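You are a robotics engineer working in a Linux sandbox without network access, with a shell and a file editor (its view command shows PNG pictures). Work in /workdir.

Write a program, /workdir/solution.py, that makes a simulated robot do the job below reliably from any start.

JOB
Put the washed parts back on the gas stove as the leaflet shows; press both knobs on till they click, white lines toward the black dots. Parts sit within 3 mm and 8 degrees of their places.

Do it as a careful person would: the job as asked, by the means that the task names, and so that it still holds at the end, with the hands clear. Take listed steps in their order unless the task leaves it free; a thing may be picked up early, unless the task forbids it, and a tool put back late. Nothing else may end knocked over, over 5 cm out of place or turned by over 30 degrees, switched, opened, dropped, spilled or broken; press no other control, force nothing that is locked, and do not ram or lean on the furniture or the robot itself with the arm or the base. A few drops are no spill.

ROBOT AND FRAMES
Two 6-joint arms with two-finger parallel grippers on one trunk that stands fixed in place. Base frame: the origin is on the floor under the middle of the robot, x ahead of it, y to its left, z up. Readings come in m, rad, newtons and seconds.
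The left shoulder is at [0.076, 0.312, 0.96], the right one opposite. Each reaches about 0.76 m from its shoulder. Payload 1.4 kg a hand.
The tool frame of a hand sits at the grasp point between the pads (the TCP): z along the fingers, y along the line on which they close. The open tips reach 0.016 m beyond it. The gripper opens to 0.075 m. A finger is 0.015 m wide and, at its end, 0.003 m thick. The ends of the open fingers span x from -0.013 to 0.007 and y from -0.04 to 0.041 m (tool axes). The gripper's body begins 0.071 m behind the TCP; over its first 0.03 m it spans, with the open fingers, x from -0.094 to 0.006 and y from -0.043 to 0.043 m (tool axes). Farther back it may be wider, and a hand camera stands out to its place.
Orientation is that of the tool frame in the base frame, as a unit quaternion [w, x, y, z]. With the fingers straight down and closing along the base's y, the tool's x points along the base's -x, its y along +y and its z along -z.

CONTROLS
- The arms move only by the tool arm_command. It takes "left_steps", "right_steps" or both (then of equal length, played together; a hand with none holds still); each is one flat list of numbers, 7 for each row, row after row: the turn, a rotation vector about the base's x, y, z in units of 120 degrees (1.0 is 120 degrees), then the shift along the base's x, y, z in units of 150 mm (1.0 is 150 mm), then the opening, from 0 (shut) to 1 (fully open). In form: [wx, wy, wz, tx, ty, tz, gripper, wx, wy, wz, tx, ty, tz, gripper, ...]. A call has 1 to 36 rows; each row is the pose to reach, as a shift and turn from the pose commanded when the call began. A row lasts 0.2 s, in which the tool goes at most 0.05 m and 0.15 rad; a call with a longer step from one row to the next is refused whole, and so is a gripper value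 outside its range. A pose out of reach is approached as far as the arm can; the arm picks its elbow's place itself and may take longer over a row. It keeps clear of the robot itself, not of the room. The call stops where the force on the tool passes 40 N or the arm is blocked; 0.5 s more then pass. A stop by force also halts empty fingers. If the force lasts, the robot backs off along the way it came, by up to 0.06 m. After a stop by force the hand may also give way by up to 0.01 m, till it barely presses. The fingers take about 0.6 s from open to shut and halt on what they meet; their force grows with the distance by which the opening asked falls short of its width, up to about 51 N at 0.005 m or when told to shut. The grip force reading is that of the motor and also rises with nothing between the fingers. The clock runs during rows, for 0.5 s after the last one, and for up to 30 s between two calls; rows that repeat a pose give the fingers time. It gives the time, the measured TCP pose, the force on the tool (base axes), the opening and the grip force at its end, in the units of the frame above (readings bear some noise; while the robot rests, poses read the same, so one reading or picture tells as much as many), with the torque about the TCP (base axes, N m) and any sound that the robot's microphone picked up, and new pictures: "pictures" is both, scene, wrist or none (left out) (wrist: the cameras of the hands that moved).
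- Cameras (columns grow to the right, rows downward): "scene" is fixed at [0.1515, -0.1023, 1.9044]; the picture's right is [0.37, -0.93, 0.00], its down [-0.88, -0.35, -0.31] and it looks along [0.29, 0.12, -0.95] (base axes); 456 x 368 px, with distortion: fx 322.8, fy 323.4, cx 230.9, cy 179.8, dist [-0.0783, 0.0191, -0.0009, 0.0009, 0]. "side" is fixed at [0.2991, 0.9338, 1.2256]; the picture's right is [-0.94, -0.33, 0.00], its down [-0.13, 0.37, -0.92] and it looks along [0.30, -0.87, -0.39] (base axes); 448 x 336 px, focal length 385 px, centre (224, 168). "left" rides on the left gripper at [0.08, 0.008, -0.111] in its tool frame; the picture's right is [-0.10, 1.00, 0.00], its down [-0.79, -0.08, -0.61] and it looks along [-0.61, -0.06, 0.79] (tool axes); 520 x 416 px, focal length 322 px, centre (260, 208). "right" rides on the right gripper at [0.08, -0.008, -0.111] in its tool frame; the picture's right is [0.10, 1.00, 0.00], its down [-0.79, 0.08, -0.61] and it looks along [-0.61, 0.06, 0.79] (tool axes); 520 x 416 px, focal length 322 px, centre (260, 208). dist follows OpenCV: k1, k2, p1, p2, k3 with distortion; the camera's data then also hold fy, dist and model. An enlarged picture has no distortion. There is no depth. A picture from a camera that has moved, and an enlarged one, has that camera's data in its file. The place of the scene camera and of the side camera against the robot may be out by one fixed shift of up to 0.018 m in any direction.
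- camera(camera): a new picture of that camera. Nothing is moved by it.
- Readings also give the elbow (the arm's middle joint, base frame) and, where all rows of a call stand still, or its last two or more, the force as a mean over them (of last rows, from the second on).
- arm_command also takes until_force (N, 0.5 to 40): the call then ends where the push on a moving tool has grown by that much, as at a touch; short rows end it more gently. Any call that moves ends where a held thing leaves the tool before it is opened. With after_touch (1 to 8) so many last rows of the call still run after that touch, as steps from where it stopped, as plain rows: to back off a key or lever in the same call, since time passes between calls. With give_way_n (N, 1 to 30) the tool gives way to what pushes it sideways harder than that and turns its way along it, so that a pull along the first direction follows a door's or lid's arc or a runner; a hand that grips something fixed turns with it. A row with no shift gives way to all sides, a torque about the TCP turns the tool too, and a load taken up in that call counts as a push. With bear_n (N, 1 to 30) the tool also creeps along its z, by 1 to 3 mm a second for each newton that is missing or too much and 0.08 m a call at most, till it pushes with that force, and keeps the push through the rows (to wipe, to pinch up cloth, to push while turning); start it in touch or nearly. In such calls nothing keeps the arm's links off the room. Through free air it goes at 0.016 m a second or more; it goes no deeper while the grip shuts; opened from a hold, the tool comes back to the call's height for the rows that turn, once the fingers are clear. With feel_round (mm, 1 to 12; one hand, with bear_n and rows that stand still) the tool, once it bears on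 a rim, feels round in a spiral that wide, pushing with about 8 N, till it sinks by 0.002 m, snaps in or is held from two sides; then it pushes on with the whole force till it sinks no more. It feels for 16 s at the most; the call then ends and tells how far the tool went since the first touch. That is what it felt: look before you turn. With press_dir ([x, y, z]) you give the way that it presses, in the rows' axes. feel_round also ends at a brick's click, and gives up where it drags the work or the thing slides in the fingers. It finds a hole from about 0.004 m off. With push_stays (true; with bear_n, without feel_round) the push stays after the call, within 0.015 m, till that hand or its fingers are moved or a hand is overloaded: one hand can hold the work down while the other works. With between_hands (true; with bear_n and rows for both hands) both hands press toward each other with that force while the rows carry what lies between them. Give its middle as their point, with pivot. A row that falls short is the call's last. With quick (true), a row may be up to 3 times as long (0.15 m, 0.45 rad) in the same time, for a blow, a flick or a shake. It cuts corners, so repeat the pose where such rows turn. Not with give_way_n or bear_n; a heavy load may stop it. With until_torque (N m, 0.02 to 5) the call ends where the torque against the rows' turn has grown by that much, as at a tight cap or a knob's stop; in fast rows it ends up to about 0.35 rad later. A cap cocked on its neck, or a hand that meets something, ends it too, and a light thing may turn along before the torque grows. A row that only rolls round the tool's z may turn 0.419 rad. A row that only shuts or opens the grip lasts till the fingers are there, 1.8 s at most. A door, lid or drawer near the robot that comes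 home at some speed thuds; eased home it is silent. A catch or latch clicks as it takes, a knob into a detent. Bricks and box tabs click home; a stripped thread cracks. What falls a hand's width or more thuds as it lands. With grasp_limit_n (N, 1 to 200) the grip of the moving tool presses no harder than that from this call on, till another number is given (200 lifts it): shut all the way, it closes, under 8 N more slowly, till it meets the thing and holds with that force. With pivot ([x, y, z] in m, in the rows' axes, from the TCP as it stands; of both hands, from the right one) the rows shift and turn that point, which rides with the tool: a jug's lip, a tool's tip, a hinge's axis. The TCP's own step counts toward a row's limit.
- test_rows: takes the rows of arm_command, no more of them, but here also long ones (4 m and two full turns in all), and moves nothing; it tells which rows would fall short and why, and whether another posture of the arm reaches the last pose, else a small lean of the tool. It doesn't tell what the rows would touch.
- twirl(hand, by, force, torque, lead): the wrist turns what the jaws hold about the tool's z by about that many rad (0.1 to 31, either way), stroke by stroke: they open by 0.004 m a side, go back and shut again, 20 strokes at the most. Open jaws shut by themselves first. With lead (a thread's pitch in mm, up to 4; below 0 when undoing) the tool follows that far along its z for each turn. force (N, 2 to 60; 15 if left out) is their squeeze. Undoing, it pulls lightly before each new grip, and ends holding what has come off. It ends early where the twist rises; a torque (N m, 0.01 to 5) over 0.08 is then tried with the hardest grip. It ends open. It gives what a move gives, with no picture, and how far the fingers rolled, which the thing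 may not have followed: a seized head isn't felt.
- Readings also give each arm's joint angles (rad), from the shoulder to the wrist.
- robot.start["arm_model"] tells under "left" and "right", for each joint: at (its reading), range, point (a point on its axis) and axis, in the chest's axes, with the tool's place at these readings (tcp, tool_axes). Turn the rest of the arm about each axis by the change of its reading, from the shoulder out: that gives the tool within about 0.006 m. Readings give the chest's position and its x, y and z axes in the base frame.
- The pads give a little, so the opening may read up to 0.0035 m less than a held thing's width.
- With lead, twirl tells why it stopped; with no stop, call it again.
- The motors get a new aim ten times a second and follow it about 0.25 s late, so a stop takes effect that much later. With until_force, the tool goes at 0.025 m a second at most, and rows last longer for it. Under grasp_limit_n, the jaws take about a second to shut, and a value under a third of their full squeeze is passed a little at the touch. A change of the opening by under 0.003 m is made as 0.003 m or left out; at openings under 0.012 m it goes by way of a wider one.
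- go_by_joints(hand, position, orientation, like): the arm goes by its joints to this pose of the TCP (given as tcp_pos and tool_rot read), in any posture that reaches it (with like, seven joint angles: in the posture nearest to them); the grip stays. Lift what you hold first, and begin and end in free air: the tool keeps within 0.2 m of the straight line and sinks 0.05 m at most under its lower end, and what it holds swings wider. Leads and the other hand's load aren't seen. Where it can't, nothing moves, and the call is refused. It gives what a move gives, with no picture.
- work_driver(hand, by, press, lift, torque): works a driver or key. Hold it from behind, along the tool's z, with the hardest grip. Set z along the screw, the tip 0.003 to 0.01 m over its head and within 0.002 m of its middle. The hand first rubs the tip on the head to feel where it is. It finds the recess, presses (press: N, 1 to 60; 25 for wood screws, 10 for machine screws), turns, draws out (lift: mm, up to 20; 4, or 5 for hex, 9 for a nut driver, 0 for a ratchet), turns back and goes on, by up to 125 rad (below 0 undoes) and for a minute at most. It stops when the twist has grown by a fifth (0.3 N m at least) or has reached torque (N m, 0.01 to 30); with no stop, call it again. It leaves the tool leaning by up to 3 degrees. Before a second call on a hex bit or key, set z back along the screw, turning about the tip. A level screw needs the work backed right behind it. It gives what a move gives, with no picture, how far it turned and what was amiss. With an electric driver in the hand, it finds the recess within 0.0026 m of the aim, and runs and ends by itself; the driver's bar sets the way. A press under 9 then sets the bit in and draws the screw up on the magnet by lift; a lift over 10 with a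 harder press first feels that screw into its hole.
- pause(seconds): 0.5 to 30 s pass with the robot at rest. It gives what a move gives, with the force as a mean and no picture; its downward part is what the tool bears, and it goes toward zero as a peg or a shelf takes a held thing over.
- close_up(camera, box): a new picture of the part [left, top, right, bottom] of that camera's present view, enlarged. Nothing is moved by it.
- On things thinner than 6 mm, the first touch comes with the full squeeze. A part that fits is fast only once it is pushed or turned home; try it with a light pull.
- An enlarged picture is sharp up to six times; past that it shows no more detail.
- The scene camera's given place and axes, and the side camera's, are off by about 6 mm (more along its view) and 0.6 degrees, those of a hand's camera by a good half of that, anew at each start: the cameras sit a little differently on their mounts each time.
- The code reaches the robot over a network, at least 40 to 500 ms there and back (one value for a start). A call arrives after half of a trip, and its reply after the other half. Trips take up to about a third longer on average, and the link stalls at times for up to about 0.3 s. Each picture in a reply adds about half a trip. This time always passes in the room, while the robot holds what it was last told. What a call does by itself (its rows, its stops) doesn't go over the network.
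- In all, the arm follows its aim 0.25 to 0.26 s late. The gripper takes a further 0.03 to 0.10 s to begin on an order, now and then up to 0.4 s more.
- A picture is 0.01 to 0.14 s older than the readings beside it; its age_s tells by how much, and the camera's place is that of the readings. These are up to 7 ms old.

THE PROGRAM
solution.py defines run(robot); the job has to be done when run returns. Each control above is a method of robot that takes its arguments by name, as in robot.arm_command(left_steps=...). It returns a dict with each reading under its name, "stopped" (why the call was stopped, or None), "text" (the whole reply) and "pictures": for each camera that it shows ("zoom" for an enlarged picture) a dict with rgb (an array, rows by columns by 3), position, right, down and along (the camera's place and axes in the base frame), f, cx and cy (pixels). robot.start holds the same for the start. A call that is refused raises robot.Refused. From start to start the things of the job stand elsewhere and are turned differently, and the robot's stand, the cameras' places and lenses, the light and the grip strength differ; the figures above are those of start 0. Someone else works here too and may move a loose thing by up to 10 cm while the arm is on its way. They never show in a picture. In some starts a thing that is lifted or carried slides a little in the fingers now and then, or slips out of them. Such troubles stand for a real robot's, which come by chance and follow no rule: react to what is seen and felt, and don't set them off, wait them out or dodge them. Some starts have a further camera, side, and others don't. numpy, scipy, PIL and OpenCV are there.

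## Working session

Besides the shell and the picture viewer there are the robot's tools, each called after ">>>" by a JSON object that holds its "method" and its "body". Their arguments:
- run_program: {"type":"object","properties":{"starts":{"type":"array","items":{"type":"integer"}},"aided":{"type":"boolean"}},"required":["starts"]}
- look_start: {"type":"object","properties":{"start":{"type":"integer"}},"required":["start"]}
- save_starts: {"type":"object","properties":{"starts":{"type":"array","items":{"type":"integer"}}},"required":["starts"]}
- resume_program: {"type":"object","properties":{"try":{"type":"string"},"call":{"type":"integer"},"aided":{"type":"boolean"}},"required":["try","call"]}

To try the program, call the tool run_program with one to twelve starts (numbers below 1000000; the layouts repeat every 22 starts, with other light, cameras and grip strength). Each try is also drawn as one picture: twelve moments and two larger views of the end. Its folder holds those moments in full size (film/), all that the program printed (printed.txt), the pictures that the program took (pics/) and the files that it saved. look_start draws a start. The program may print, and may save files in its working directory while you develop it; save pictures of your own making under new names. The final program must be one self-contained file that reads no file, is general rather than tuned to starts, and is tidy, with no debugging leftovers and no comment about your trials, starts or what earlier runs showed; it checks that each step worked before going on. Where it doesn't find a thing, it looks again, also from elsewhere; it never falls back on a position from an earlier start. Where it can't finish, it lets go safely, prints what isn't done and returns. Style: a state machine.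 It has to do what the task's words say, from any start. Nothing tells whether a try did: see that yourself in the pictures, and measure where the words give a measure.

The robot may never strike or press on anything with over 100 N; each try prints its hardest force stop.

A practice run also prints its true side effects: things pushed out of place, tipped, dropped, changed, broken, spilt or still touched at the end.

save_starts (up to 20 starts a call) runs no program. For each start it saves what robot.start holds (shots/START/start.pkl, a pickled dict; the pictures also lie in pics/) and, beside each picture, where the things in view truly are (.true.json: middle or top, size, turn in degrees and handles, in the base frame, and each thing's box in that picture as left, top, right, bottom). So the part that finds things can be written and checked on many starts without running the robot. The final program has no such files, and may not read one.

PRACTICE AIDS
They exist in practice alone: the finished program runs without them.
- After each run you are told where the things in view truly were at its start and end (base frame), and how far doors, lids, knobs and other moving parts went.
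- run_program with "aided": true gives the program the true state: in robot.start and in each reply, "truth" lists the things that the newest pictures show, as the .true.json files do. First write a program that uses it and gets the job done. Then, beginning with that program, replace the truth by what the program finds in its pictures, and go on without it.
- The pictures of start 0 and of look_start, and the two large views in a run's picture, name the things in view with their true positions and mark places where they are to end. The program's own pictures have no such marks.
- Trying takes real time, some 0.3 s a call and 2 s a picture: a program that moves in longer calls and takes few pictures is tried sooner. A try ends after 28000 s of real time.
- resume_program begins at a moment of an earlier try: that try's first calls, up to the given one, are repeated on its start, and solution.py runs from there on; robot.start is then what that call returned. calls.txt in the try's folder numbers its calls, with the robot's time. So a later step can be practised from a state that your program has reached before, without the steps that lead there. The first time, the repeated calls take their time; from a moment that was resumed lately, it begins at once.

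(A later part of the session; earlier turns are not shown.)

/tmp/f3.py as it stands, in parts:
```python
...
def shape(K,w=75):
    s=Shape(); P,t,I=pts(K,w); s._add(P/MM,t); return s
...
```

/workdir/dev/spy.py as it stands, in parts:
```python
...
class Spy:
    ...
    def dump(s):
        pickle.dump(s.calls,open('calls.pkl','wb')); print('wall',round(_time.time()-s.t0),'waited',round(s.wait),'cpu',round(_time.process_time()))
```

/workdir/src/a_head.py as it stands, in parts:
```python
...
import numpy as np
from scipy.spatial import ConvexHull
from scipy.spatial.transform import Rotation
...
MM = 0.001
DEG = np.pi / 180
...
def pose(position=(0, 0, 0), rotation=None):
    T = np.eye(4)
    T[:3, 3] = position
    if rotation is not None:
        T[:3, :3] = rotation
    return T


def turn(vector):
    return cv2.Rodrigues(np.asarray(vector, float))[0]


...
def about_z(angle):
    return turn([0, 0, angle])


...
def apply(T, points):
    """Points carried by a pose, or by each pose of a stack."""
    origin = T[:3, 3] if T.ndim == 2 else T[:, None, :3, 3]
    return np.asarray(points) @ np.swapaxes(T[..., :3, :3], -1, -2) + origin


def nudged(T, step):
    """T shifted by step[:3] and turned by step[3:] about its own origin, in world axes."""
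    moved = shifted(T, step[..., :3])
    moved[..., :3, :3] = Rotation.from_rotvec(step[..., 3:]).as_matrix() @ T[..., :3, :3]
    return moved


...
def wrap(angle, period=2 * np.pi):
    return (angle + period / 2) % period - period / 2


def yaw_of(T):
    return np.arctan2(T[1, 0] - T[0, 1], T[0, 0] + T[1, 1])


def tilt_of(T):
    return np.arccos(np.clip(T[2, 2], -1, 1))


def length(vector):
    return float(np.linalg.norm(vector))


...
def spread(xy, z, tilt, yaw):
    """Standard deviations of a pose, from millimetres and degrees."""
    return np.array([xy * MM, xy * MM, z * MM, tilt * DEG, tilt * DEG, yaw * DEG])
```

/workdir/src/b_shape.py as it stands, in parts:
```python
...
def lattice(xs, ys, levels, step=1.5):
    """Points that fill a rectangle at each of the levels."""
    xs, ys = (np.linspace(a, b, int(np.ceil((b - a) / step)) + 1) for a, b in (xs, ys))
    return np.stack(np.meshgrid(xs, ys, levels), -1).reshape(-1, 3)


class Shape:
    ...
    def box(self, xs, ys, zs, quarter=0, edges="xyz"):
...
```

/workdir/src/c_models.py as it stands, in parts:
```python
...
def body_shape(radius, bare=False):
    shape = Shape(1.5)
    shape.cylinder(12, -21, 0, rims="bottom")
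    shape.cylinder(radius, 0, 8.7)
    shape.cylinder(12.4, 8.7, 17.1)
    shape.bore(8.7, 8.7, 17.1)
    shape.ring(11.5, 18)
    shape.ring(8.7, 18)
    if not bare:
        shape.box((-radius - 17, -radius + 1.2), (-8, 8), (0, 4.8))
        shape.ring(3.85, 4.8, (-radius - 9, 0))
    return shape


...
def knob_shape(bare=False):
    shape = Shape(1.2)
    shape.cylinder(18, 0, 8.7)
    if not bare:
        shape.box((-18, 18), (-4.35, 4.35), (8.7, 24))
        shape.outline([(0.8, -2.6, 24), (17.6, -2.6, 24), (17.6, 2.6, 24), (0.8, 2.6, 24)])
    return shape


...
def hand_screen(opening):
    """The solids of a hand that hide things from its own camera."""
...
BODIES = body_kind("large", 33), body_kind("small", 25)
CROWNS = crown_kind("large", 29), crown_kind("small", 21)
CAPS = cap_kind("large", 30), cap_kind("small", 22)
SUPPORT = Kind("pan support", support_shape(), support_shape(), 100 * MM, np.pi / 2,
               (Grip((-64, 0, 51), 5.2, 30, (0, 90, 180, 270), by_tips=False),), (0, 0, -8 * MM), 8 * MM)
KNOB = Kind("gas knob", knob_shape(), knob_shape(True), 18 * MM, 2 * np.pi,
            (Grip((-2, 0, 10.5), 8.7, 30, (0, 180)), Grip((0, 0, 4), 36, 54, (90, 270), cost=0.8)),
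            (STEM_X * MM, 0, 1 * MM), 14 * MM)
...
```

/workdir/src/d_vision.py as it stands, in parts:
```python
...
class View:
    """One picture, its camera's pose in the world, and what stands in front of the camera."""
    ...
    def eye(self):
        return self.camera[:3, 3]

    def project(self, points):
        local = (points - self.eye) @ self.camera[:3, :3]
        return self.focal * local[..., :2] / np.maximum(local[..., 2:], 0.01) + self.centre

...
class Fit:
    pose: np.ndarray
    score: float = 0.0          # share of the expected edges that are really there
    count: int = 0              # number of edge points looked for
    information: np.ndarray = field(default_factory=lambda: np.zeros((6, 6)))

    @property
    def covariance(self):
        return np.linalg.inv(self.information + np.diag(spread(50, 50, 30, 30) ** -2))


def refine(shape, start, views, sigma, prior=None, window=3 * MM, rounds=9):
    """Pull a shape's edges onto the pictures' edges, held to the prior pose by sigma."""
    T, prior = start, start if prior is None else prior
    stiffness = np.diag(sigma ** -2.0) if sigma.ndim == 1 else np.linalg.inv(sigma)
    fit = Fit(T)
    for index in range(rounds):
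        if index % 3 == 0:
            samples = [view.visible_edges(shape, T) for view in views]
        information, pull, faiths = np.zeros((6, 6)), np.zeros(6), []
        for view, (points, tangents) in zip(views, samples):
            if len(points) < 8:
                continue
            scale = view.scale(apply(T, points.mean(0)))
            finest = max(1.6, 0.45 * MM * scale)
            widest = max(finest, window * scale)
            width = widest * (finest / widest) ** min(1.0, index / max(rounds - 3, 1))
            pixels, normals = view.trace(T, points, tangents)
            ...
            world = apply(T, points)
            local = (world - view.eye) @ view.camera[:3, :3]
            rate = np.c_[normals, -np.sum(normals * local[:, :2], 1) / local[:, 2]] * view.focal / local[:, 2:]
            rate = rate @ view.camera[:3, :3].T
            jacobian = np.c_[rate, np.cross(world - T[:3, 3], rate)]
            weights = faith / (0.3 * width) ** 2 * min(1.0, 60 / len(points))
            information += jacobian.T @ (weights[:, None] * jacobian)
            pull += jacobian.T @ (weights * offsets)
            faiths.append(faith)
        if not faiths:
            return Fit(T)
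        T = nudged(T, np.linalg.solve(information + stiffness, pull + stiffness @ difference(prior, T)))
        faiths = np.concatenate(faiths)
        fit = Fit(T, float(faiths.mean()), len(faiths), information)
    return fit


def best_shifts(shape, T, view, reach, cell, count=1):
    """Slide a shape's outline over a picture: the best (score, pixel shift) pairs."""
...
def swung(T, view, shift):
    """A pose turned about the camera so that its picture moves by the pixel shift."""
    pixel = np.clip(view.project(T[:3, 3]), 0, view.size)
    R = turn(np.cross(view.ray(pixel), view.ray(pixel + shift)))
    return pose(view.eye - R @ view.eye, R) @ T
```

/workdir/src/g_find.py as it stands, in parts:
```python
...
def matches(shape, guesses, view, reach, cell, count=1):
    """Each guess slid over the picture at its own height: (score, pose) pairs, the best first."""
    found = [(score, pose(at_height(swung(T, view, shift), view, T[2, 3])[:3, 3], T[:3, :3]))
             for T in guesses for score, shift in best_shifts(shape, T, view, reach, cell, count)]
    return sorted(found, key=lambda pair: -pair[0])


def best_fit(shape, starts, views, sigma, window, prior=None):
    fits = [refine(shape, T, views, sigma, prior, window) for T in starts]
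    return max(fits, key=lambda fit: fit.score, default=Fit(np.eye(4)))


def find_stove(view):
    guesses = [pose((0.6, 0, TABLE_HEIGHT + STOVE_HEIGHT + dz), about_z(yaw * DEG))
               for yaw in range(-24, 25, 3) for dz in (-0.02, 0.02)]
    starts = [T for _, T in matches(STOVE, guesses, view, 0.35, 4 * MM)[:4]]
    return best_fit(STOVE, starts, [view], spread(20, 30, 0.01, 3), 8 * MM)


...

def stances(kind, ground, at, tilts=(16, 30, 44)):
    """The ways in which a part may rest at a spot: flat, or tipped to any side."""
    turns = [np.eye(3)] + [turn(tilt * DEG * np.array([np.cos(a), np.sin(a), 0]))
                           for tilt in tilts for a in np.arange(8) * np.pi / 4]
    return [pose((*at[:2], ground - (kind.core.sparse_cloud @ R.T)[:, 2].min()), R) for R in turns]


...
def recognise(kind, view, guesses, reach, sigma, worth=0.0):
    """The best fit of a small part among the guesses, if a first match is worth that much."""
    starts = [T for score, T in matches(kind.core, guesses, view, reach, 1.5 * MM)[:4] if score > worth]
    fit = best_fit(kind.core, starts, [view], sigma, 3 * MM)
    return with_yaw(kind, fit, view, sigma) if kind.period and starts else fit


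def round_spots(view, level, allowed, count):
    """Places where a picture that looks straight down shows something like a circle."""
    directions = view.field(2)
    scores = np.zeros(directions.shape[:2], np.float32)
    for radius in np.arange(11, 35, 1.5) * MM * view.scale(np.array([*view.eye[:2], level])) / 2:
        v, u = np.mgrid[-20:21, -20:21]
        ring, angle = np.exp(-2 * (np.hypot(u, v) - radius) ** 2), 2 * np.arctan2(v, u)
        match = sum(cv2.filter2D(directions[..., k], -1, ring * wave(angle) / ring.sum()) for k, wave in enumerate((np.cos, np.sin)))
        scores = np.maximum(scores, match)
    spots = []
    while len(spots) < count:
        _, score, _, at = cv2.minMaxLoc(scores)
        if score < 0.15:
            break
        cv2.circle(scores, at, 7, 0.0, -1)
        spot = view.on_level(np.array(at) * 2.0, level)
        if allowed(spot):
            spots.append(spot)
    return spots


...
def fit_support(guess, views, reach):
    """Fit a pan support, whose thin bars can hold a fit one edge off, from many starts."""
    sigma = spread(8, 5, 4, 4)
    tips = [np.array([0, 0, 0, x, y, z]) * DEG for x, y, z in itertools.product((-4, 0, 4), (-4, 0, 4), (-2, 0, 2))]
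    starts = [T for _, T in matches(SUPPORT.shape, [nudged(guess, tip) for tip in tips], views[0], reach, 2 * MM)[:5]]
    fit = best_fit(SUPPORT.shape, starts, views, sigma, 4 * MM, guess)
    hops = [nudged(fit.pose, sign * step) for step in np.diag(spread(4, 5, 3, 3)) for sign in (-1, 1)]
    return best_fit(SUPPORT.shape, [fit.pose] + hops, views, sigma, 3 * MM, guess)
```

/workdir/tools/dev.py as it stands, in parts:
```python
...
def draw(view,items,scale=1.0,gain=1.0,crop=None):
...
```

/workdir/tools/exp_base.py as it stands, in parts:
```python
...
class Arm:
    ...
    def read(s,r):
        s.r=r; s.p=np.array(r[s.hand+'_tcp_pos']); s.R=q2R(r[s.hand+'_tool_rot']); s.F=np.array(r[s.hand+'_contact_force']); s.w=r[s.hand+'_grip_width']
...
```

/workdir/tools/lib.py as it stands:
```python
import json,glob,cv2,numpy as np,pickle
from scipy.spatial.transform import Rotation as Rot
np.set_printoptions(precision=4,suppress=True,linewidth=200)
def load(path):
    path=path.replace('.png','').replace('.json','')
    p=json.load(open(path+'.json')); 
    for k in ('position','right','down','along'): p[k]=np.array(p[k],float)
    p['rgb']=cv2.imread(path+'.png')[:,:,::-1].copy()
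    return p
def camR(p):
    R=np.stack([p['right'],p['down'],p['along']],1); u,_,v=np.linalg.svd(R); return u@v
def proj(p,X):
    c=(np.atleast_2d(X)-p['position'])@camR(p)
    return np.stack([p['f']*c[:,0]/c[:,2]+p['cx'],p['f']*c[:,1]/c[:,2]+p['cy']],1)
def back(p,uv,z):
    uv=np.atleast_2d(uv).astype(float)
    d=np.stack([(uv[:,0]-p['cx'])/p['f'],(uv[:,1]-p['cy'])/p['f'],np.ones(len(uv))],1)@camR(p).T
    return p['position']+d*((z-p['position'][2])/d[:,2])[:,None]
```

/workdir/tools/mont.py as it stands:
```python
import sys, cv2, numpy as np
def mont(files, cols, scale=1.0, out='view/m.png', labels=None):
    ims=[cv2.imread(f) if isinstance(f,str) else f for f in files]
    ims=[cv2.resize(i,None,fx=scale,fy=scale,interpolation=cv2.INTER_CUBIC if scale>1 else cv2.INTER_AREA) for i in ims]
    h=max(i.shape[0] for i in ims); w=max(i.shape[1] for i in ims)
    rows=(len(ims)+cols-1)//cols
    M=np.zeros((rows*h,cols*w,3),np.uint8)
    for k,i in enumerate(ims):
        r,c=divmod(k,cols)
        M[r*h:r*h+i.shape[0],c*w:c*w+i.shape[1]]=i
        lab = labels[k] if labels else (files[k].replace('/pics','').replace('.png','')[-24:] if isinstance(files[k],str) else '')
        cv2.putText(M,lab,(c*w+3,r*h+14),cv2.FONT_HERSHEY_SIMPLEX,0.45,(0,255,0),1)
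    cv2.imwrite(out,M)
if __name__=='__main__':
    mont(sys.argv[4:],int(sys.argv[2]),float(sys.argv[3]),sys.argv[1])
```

```bash
cd /workdir; cat >> tools/dev.py <<'E'
KINDS={k.name:k for k in (*BODIES,*CROWNS,*CAPS,SUPPORT,KNOB)}
def wristview(l):
    v=View(l['pic']); v.camera=l['camera']; v.screens=[(hand_screen(75),l['tool'],1.5*MM)]; return v
def centre_of(kind,T):
    c=kind.shape.cloud; return apply(T,(c.min(0)+c.max(0))/2)
E
cat > /tmp/t6.py <<'E'
exec(open('/workdir/tools/dev.py').read())
ims=[]; out={}
for st in map(int,sys.argv[1:]):
    L=pickle.load(open(glob.glob(f'runs/01[1-9]_start{st}/log.pkl')[0],'rb')); row=[]
    for l in L['looks']:
        t=l['t']; k=KINDS[t['name']]; v=wristview(l); c=np.array(t['centre'])+L['off']; t0=time.time()
        ground=(0.752 if t['foot_top_z'][0]>0.746 else 0.74)+L['off'][2]
        if k is SUPPORT: f=fit_support(pose((*c[:2],c[2]-0.029),about_z(t['yaw']*DEG)),[v],15*MM)
        else: f=recognise(k,v,stances(k,ground,c),18*MM,spread(8,8,6,10))
        e=(centre_of(k,f.pose)-c)*1000; dy=wrap(yaw_of(f.pose)-(t['yaw']+90)*DEG,k.period)/DEG if k.period else 0
        bad=abs(tilt_of(f.pose)/DEG-t['tilt'])>3 or abs(dy)>5 or length(e)>15 or f.score<0.45
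        row.append(f"{k.name[0]+k.name.split()[-1][:3]} {f.score:.2f} t{tilt_of(f.pose)/DEG:.0f}/{t['tilt']} y{dy:.0f} {e.round().astype(int)}"+('!!' if bad else ''))
        if bad: ims.append(draw(v,[(k.shape,f.pose)],0.6,1.5))
        out[st,len(row)]=(k.name,f.pose,f.score,c,ground,t)
    print(st,' | '.join(row))
pickle.dump(out,open(f'/tmp/poses{sys.argv[1]}.pkl','wb'))
if ims: mont(ims[:24],6)
E
rm -f view/m.png; time python /tmp/t6.py 1 2 4 5 7 9 10 11 12 13 14 21
```

```text
1 gkno 0.59 t2/0 y-2 [ 2  0 -8] | lcap 0.86 t0/0 y0 [ 0  2 -6] | psup 0.63 t5/5 y-0 [ 0  3 -6] | lbod 0.78 t0/0 y0 [ 1  4 -5] | scro 0.76 t1/0 y0 [ 0  3 -4] | lcro 0.77 t0/0 y0 [ 1 -1 -4] | sbod 0.76 t0/0 y-0 [ 0 -2 -4] | psup 0.67 t1/0 y-0 [ 1 -1 -4] | gkno 0.66 t37/34 y3 [ 3 -1 -6]!! | scap 0.93 t12/12 y0 [ 2 -3 -5]
2 gkno 0.63 t3/0 y-2 [  2  -1 -10] | lcap 0.88 t0/0 y0 [ 1  0 -6] | lbod 0.77 t1/0 y0 [ 1  2 -4] | psup 0.61 t5/5 y0 [ 1  4 -3] | scro 0.83 t29/28 y0 [ 2  3 -4] | sbod 0.77 t0/0 y0 [ 2  0 -4] | lcro 0.77 t15/17 y0 [ 2 -2 -3] | psup 0.59 t4/4 y0 [ 2  2 -5] | scap 0.51 t38/40 y0 [-2  0  1] | gkno 0.60 t32/30 y-0 [ 3 -1 -4]
4 gkno 0.59 t3/0 y-2 [ 3 -2 -8] | lcap 0.51 t6/0 y0 [ 3  1 -8]!! | psup 0.61 t5/5 y-0 [ 2 -2 -6] | lbod 0.71 t0/0 y0 [ 4 -2 -5] | scro 0.75 t1/0 y0 [ 4 -1 -6] | lcro 0.79 t18/17 y0 [ 0  2 -6] | scap 0.42 t2/0 y0 [-6  2 -3]!! | sbod 0.78 t0/0 y0 [ 1  1 -5] | gkno 0.63 t0/0 y-1 [ 1  1 -6] | psup 0.63 t5/5 y0 [ 0  1 -6]
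5 lcap 0.81 t1/0 y0 [ 3  0 -5] | gkno 0.60 t3/0 y-1 [ 5  0 -8]!! | lbod 0.72 t1/0 y-0 [ 4  1 -2] | psup 0.50 t3/4 y0 [ 3  2 -3] | scro 0.74 t1/0 y0 [ 5  1 -3] | gkno 0.43 t35/33 y138 [11 10  1]!! | lcro 0.82 t17/18 y0 [ 1 -1 -5] | sbod 0.70 t0/0 y97 [ 9  8 -4]!! | psup 0.61 t5/5 y-0 [-1 -3 -4] | scap 0.44 t17/13 y0 [-7  2  5]!!
7 gkno 0.63 t2/0 y-0 [ 0  1 -7] | lcap 0.50 t6/0 y0 [ 0  3 -6]!! | psup 0.60 t5/5 y-0 [-1  4 -7] | scro 0.82 t26/26 y0 [ 0  5 -4] | lbod 0.73 t1/0 y-1 [ 0  3 -4] | scap 0.83 t0/0 y0 [ 1  1 -7] | lcro 0.81 t16/18 y0 [ 0  0 -4] | sbod 0.76 t1/0 y-0 [-1 -2 -4] | psup 0.56 t3/4 y-0 [ 0  0 -4] | gkno 0.60 t1/0 y-3 [ 0  0 -4]
9 lcap 0.80 t1/0 y0 [ 1  2 -4] | gkno 0.56 t0/0 y0 [ 1  4 -3] | psup 0.52 t4/5 y0 [2 3 0] | scro 0.72 t23/22 y0 [2 5 0] | lbod 0.73 t1/0 y-166 [-2 23  1]!! | sbod 0.78 t1/0 y0 [ 0  0 -5] | gkno 0.59 t2/0 y0 [ 2 -1 -5] | psup 0.58 t5/5 y0 [ 0  0 -5] | scap 0.86 t0/0 y0 [ 2 -1 -6] | lcro 0.71 t1/0 y0 [ 1 -2 -5]
10 scro 0.67 t1/0 y0 [ 4  4 -6] | gkno 0.55 t2/0 y-1 [ 6 -1 -8] | lcap 0.64 t1/0 y0 [ 6  4 -5] | psup 0.50 t5/5 y-1 [ 6  0 -4] | lbod 0.71 t1/0 y-0 [ 6  2 -3] | scap 0.30 t39/0 y0 [ 0  1 -6]!! | lcro 0.79 t1/0 y0 [-1  1 -5] | sbod 0.77 t1/0 y0 [-1  2 -6] | psup 0.59 t5/5 y-1 [-2  1 -5] | gkno 0.34 t30/29 y-1 [ 1 -4 -7]!!
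11 gkno 0.60 t3/0 y-2 [  4   1 -10] | lcap 0.78 t1/0 y0 [ 3  1 -5] | scro 0.74 t2/0 y0 [ 3  4 -3] | psup 0.62 t5/5 y-0 [ 2  5 -4] | lbod 0.68 t1/0 y-129 [18 -2 -2]!! | gkno 0.28 t48/0 y82 [ 24 -12  10]!! | sbod 0.77 t1/0 y-0 [ 2  2 -3] | psup 0.61 t0/0 y-0 [ 1 -1 -3] | scap 0.79 t33/34 y0 [ 3 -2 -6] | lcro 0.76 t0/0 y0 [ 3  0 -4]
12 scro 0.84 t0/0 y0 [ 2  2 -5] | gkno 0.64 t3/0 y-2 [ 5  0 -9] | lcap 0.85 t0/0 y0 [ 3  1 -7] | psup 0.65 t4/5 y-1 [ 4  0 -5] | lbod 0.63 t45/46 y145 [20  2  2]!! | lcro 0.75 t0/0 y0 [-3  3 -6] | gkno 0.60 t1/0 y-0 [-3  2 -5] | sbod 0.77 t1/0 y-1 [-1 -2 -4] | psup 0.55 t3/4 y-1 [-3 -3 -3] | scap 0.89 t29/29 y0 [-3  0 -5]
13 lcap 0.74 t1/0 y0 [ 5  2 -6] | gkno 0.59 t1/0 y-0 [ 5  3 -6] | psup 0.46 t5/5 y-0 [ 5  2 -5] | scro 0.61 t29/30 y0 [ 9  5 -5] | lbod 0.66 t1/0 y-0 [ 7  0 -3] | lcro 0.72 t1/0 y0 [ 1  2 -5] | sbod 0.68 t1/0 y175 [-2 17 -3]!! | psup 0.58 t4/5 y-1 [-2 -4 -2] | gkno 0.59 t0/0 y-0 [-1 -1 -3] | scap 0.84 t1/0 y0 [-1 -1 -4]
14 lcap 0.81 t0/0 y0 [ 3 -1 -7] | gkno 0.59 t0/0 y-0 [ 2 -1 -6] | psup 0.58 t0/0 y-0 [ 3 -3 -6] | scro 0.75 t1/0 y0 [ 5 -4 -7] | lbod 0.63 t45/46 y-62 [ 5 -6  0]!! | sbod 0.78 t1/0 y0 [ 2  1 -3] | psup 0.60 t5/5 y0 [ 2 -1 -3] | scap 0.47 t28/14 y0 [ 0  0 -2]!! | lcro 0.78 t1/0 y0 [ 3  0 -3] | gkno 0.61 t1/0 y2 [ 4 -1 -1]
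21 lcap 0.49 t6/0 y0 [ 3  1 -7]!! | gkno 0.61 t1/0 y-1 [ 5  2 -7] | psup 0.59 t0/0 y-0 [ 4 -1 -5] | scro 0.75 t18/19 y0 [ 5  0 -5] | lbod 0.61 t0/0 y168 [24  7 -4]!! | scap 0.38 t61/0 y0 [-7  0  6]!! | lcro 0.80 t1/0 y0 [ 2  2 -4] | sbod 0.72 t0/0 y-1 [ 0  1 -3] | psup 0.61 t5/5 y-0 [ 1  3 -3] | gkno 0.60 t2/0 y3 [ 2  2 -2]
real	0m30.714s
user	0m30.719s
sys	0m0.172s
```

View /workdir/view/m.png

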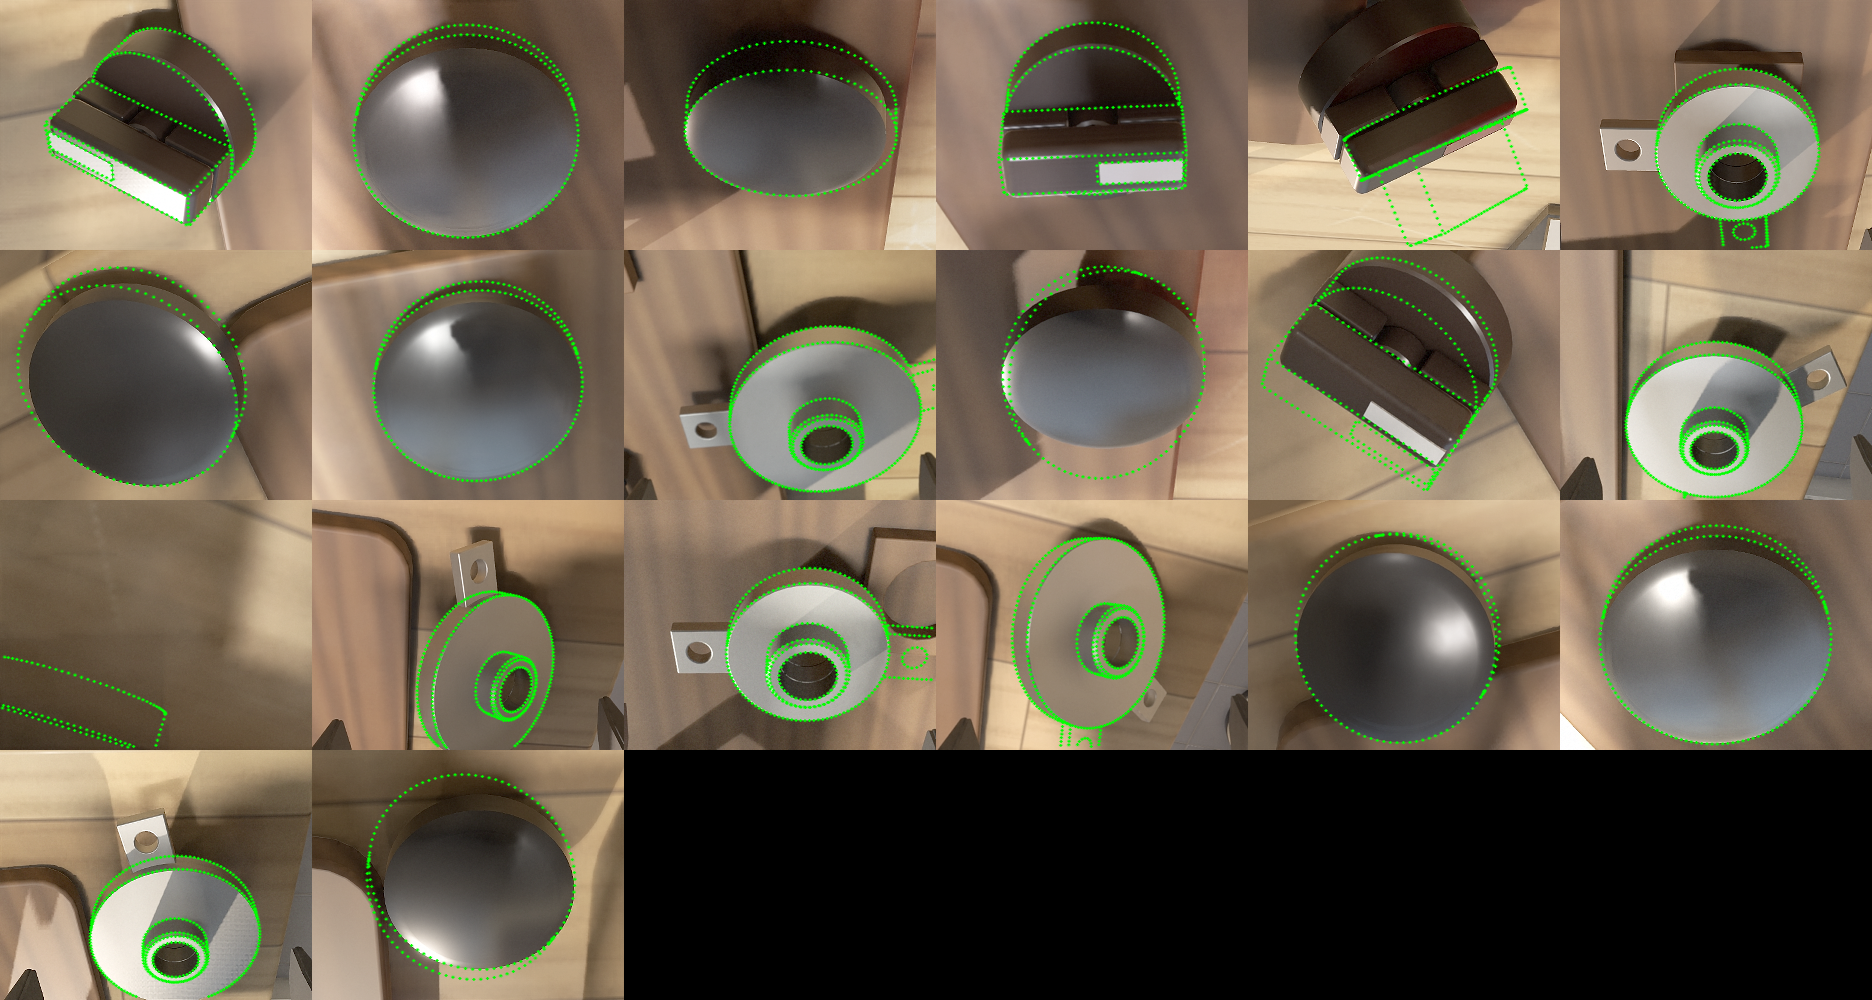

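```bash
cd /workdir; python - <<'E'
s=open('src/d_vision.py').read()
s=s.replace('''    count: int = 0              # number of edge points looked for
''','''    merit: float = 0.0          # millimetres of edge explained, less a toll for all that is expected
''')
s=s.replace("    fit = Fit(T)\n    for index in range(rounds):","    for index in range(rounds):")
s=s.replace("information, pull, faiths = np.zeros((6, 6)), np.zeros(6), []","information, pull, seen = np.zeros((6, 6)), np.zeros(6), []")
s=s.replace('''            faiths.append(faith)
        if not faiths:
            return Fit(T)
''','''            seen.append((pixels / (scale * MM), faith))
        if not seen:
            return Fit(T)
''')
s=s.replace('''        faiths = np.concatenate(faiths)
        fit = Fit(T, float(faiths.mean()), len(faiths), information)
    return fit
''','''    shares = np.concatenate([edge_shares(spots) for spots, _ in seen])
    faith = np.concatenate([faith for _, faith in seen])
    return Fit(T, float(faith.mean()), float(shares @ (faith - 0.3)), information)


def edge_shares(spots, blur=1.3):
    """The length of edge that each spot stands for, where edges that coincide count once."""
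    pairs = cKDTree(spots).query_pairs(3 * blur, output_type="ndarray")
    nearness = np.exp(-0.5 * np.sum((spots[pairs[:, 0]] - spots[pairs[:, 1]]) ** 2, 1) / blur ** 2)
    return blur * np.sqrt(2 * np.pi) / (1 + np.bincount(pairs.ravel(), np.repeat(nearness, 2), len(spots)))


def best_fit(shape, starts, views, sigma, window, prior=None):
    fits = [refine(shape, T, views, sigma, prior, window) for T in starts]
    return max(fits, key=lambda fit: fit.merit, default=Fit(np.eye(4)))


def polish(shape, fit, views, sigma, hop, tries, prior=None):
    """Shake a fit out of a near miss: restart it from random poses that look much the same."""
    for step in np.random.default_rng(0).normal(size=(tries, 6)) * hop:
        start = nudged(fit.pose, step)
        for _, shift in best_shifts(shape, start, views[0], 3 * hop[0], 1.2 * MM):
            other = refine(shape, swung(start, views[0], shift), views, sigma, prior, 2 * MM)
            fit = other if other.merit > fit.merit else fit
    return fit
''')
open('src/d_vision.py','w').write(s)
s=open('src/a_head.py').read()
s=s.replace("import ConvexHull","import ConvexHull, cKDTree"); open('src/a_head.py','w').write(s)
s=open('src/g_find.py').read()
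a=s.index("def best_fit("); b=s.index("def find_stove("); s=s[:a]+s[b:]
a=s.index("def stances("); b=s.index("def round_spots(")
s=s[:a]+'''def stances(kind, ground, at, tilts=(15, 30, 45)):
    """The ways in which a part may rest at a spot: flat, or tipped to any side."""
    tips = [np.eye(3)] + [turn(tilt * DEG * np.array([np.cos(a), np.sin(a), 0]))
                          for tilt in tilts for a in np.arange(0, 2 * np.pi, np.pi / (2 + tilt // 8))]
    turns = [R @ about_z(yaw * DEG) for R in tips for yaw in (range(0, 180, 20) if kind is KNOB else (0,))]
    return [pose((*at[:2], ground - (kind.core.sparse_cloud @ R.T)[:, 2].min()), R) for R in turns]


def brightness(view, T, xs, ys, z):
    pixels = view.project(apply(T, lattice(xs, ys, (z,)) * MM)).astype(np.float32)
    return float(np.median(cv2.remap(view.rgb, pixels[None], None, cv2.INTER_LINEAR).mean(2))) + 10


def white_line_ahead(view, T):
    """Above zero where the knob's fin is brighter at its front end than at its back."""
    return np.log(brightness(view, T, (4, 15), (-1, 1), 24) / brightness(view, T, (-15, -4), (-1, 1), 24))


def with_yaw(kind, fit, view, sigma):
    """From a fit of a part's core, the fit of the whole part at its best yaw."""
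    if not kind.period:
        return fit
    yaws = (0, 180) if kind is KNOB else range(0, 360, 6)
    guesses = [fit.pose @ pose(rotation=about_z(yaw * DEG)) for yaw in yaws]
    if kind is KNOB:
        fits = [refine(kind.shape, T, [view], sigma, window=1.5 * MM) for T in guesses]
        return max(fits, key=lambda f: f.merit + 30 * white_line_ahead(view, f.pose))
    guesses.sort(key=lambda T: -refine(kind.shape, T, [view], sigma, rounds=1, window=2.5 * MM).merit)
    return best_fit(kind.shape, guesses[:4], [view], sigma, 2.5 * MM)


def recognise(kind, view, guesses, reach, sigma, effort=8):
    """The best fit of a small part near the guesses."""
    starts = [T for _, T in matches(kind.core, guesses, view, reach, 1.5 * MM)[:effort]]
    fit = best_fit(kind.core, starts, [view], sigma, 3 * MM)
    return with_yaw(kind, polish(kind.core, fit, [view], sigma, spread(3, 4, 7, 5), 3 * effort), view, sigma)


'''+s[b:]
a=s.index("    hops = [nudged(fit.pose")
s=s[:a]+'''    return polish(SUPPORT.shape, fit, views, sigma, spread(3, 3, 2, 1.5), 12, guess)


'''
open('src/g_find.py','w').write(s)
s=open('src/c_models.py').read()
s=s.replace('''    if not bare:
        shape.box((-18, 18), (-4.35, 4.35), (8.7, 24))
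''','''    shape.box((-18, 18), (-4.35, 4.35), (8.7, 24))
    if not bare:
''')
open('src/c_models.py','w').write(s)
E
sed -i 's/{f.score:.2f} t/{f.score:.2f} {f.merit:.0f} t/; s/18\*MM,spread(8,8,6,10))/12*MM,spread(8,8,6,10))/; s/c=np.array(t\[.centre.\])+L\[.off.\]/L["off"][2]=L["stove"][2,3]-0.8095; &/' /tmp/t6.py; sed -i 's/^    print(st,.*/    print(st," | ".join(r for r in row if "!!" in r or "kno" in r or "cap" in r))/' /tmp/t6.py; rm -f view/m.png; time python /tmp/t6.py 1 2 4 5 7 9 10 11 12 13 14 21
```

```text
1 gkno 0.69 87 t4/0 y-0 [ 3  0 -7]!! | lcap 0.86 127 t0/0 y0 [ 0  2 -1] | gkno 0.67 86 t36/34 y1 [ 3 -1 -2] | scap 0.93 109 t12/12 y0 [ 2 -3 -1]
2 gkno 0.69 85 t4/0 y0 [ 3 -1 -6]!! | lcap 0.88 131 t0/0 y0 [ 1  0 -1] | scap 0.84 75 t40/40 y0 [ 3 -3  0] | gkno 0.61 69 t32/30 y0 [ 3 -1  1]
4 gkno 0.70 94 t4/0 y-1 [ 4 -3 -5]!! | lcap 0.80 115 t0/0 y0 [ 3  0 -2] | scap 0.43 19 t2/0 y0 [-6  2  1]!! | gkno 0.63 86 t0/0 y-1 [ 1  1 -1]
5 lcap 0.82 116 t1/0 y0 [ 3  0 -1] | gkno 0.68 88 t4/0 y0 [ 5  0 -4]!! | gkno 0.64 64 t34/33 y-4 [ 2  1 -2] | scap 0.93 107 t12/13 y0 [ 1 -1  0]
7 gkno 0.68 101 t3/0 y-2 [ 0  1 -1] | lcap 0.85 124 t0/0 y0 [ 1  3 -1] | scap 0.83 88 t0/0 y0 [ 1  1 -3] | gkno 0.60 75 t1/0 y-2 [0 0 0]
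9 lcap 0.80 114 t1/0 y0 [1 2 1] | gkno 0.57 67 t3/0 y1 [2 4 0]!! | gkno 0.58 70 t1/0 y-0 [ 1 -1 -1] | scap 0.87 98 t0/0 y0 [ 2 -1 -1]
10 gkno 0.64 78 t5/0 y-1 [ 7 -1 -5]!! | lcap 0.65 78 t1/0 y0 [ 6  4 -1] | scap 0.78 81 t0/0 y0 [ 0  2 -5] | gkno 0.57 54 t28/29 y-4 [ 2 -1 -8]
11 gkno 0.66 80 t4/0 y-0 [ 4  1 -5]!! | lcap 0.77 106 t1/0 y0 [ 3  1 -1] | gkno 0.09 -38 t13/0 y-77 [-15  -8   7]!! | scap 0.84 78 t33/34 y0 [ 4 -1 -1]
12 gkno 0.73 100 t4/0 y-1 [ 6 -1 -6]!! | lcap 0.85 125 t0/0 y0 [ 3  1 -2] | gkno 0.60 85 t3/0 y0 [-3  2  1] | scap 0.89 94 t29/29 y0 [-3  0  0]
13 lcap 0.74 102 t1/0 y0 [ 5  2 -2] | gkno 0.60 78 t2/0 y0 [ 5  3 -2] | gkno 0.57 64 t0/0 y-0 [-1 -1  2] | scap 0.85 95 t1/0 y0 [-1 -1  0]
14 lcap 0.81 117 t0/0 y0 [ 3 -1 -3] | gkno 0.58 68 t1/0 y1 [ 3 -1 -2] | lbod 0.67 168 t45/46 y-6 [ 3 -1 -1]!! | scap 0.89 92 t15/14 y0 [ 4 -1 -1] | gkno 0.61 79 t1/0 y0 [ 3 -1  3]
21 lcap 0.83 119 t0/0 y0 [ 4  0 -2] | gkno 0.62 79 t4/0 y-2 [ 6  2 -4]!! | scap 0.83 89 t0/0 y0 [ 1  2 -3] | gkno 0.63 72 t2/0 y-2 [2 2 3]
real	2m25.685s
user	2m25.493s
sys	0m0.312s
```

```bash
cd /workdir && ls -la . src dev tools && cat build.sh && wc -l src/*.py
```

```text
.:
total 104
drwxr-xr-x 11 agent agent  4096 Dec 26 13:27 .
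drwxr-xr-x 22 root  root   4096 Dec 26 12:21 ..
drwxr-xr-x  2 agent agent  4096 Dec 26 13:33 __pycache__
-rwxr-xr-x  1 agent agent   145 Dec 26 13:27 build.sh
drwxr-xr-x  2 agent agent  4096 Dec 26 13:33 dev
drwxr-xr-x  2 agent agent  4096 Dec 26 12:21 pics
drwxr-xr-x 25 agent agent  4096 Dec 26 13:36 runs
drwxr-xr-x 42 agent agent  4096 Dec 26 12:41 shots
-rw-r--r--  1 agent agent 52900 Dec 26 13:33 solution.py
drwxr-xr-x  2 agent agent  4096 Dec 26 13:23 src
drwxr-xr-x  3 agent agent  4096 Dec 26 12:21 start0
drwxr-xr-x  2 agent agent  4096 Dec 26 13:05 tools
drwxr-xr-x  2 agent agent  4096 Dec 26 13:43 view

dev:
total 16
drwxr-xr-x  2 agent agent 4096 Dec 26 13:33 .
drwxr-xr-x 11 agent agent 4096 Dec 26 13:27 ..
-rw-r--r--  1 agent agent 3329 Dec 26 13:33 collect.py
-rw-r--r--  1 agent agent  713 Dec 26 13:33 spy.py

src:
total 72
drwxr-xr-x  2 agent agent  4096 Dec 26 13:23 .
drwxr-xr-x 11 agent agent  4096 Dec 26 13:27 ..
-rw-r--r--  1 agent agent  2402 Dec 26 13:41 a_head.py
-rw-r--r--  1 agent agent  5416 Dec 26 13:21 b_shape.py
-rw-r--r--  1 agent agent  7420 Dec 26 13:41 c_models.py
-rw-r--r--  1 agent agent 10234 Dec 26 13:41 d_vision.py
-rw-r--r--  1 agent agent  2012 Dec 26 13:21 e_terrain.py
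-rw-r--r--  1 agent agent 13479 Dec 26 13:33 f_arm.py
-rw-r--r--  1 agent agent  8998 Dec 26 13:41 g_find.py

tools:
total 40
drwxr-xr-x  2 agent agent 4096 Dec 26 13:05 .
drwxr-xr-x 11 agent agent 4096 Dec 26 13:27 ..
-rw-r--r--  1 agent agent 3422 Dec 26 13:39 dev.py
-rw-r--r--  1 agent agent 2225 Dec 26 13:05 errmodel.py
-rw-r--r--  1 agent agent 4876 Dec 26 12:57 exp_base.py
-rw-r--r--  1 agent agent 2593 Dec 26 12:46 kin.py
-rw-r--r--  1 agent agent  868 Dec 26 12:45 lib.py
-rw-r--r--  1 agent agent  868 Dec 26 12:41 mont.py
-rw-r--r--  1 agent agent  860 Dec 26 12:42 truth.py
#!/bin/bash
# usage: build.sh [dev files...]
cd /workdir; cat src/*.py "$@" > solution.py; python -m py_compile solution.py && wc -l solution.py
   98 src/a_head.py
  112 src/b_shape.py
  187 src/c_models.py
  200 src/d_vision.py
   45 src/e_terrain.py
  270 src/f_arm.py
  172 src/g_find.py
 1084 total
```

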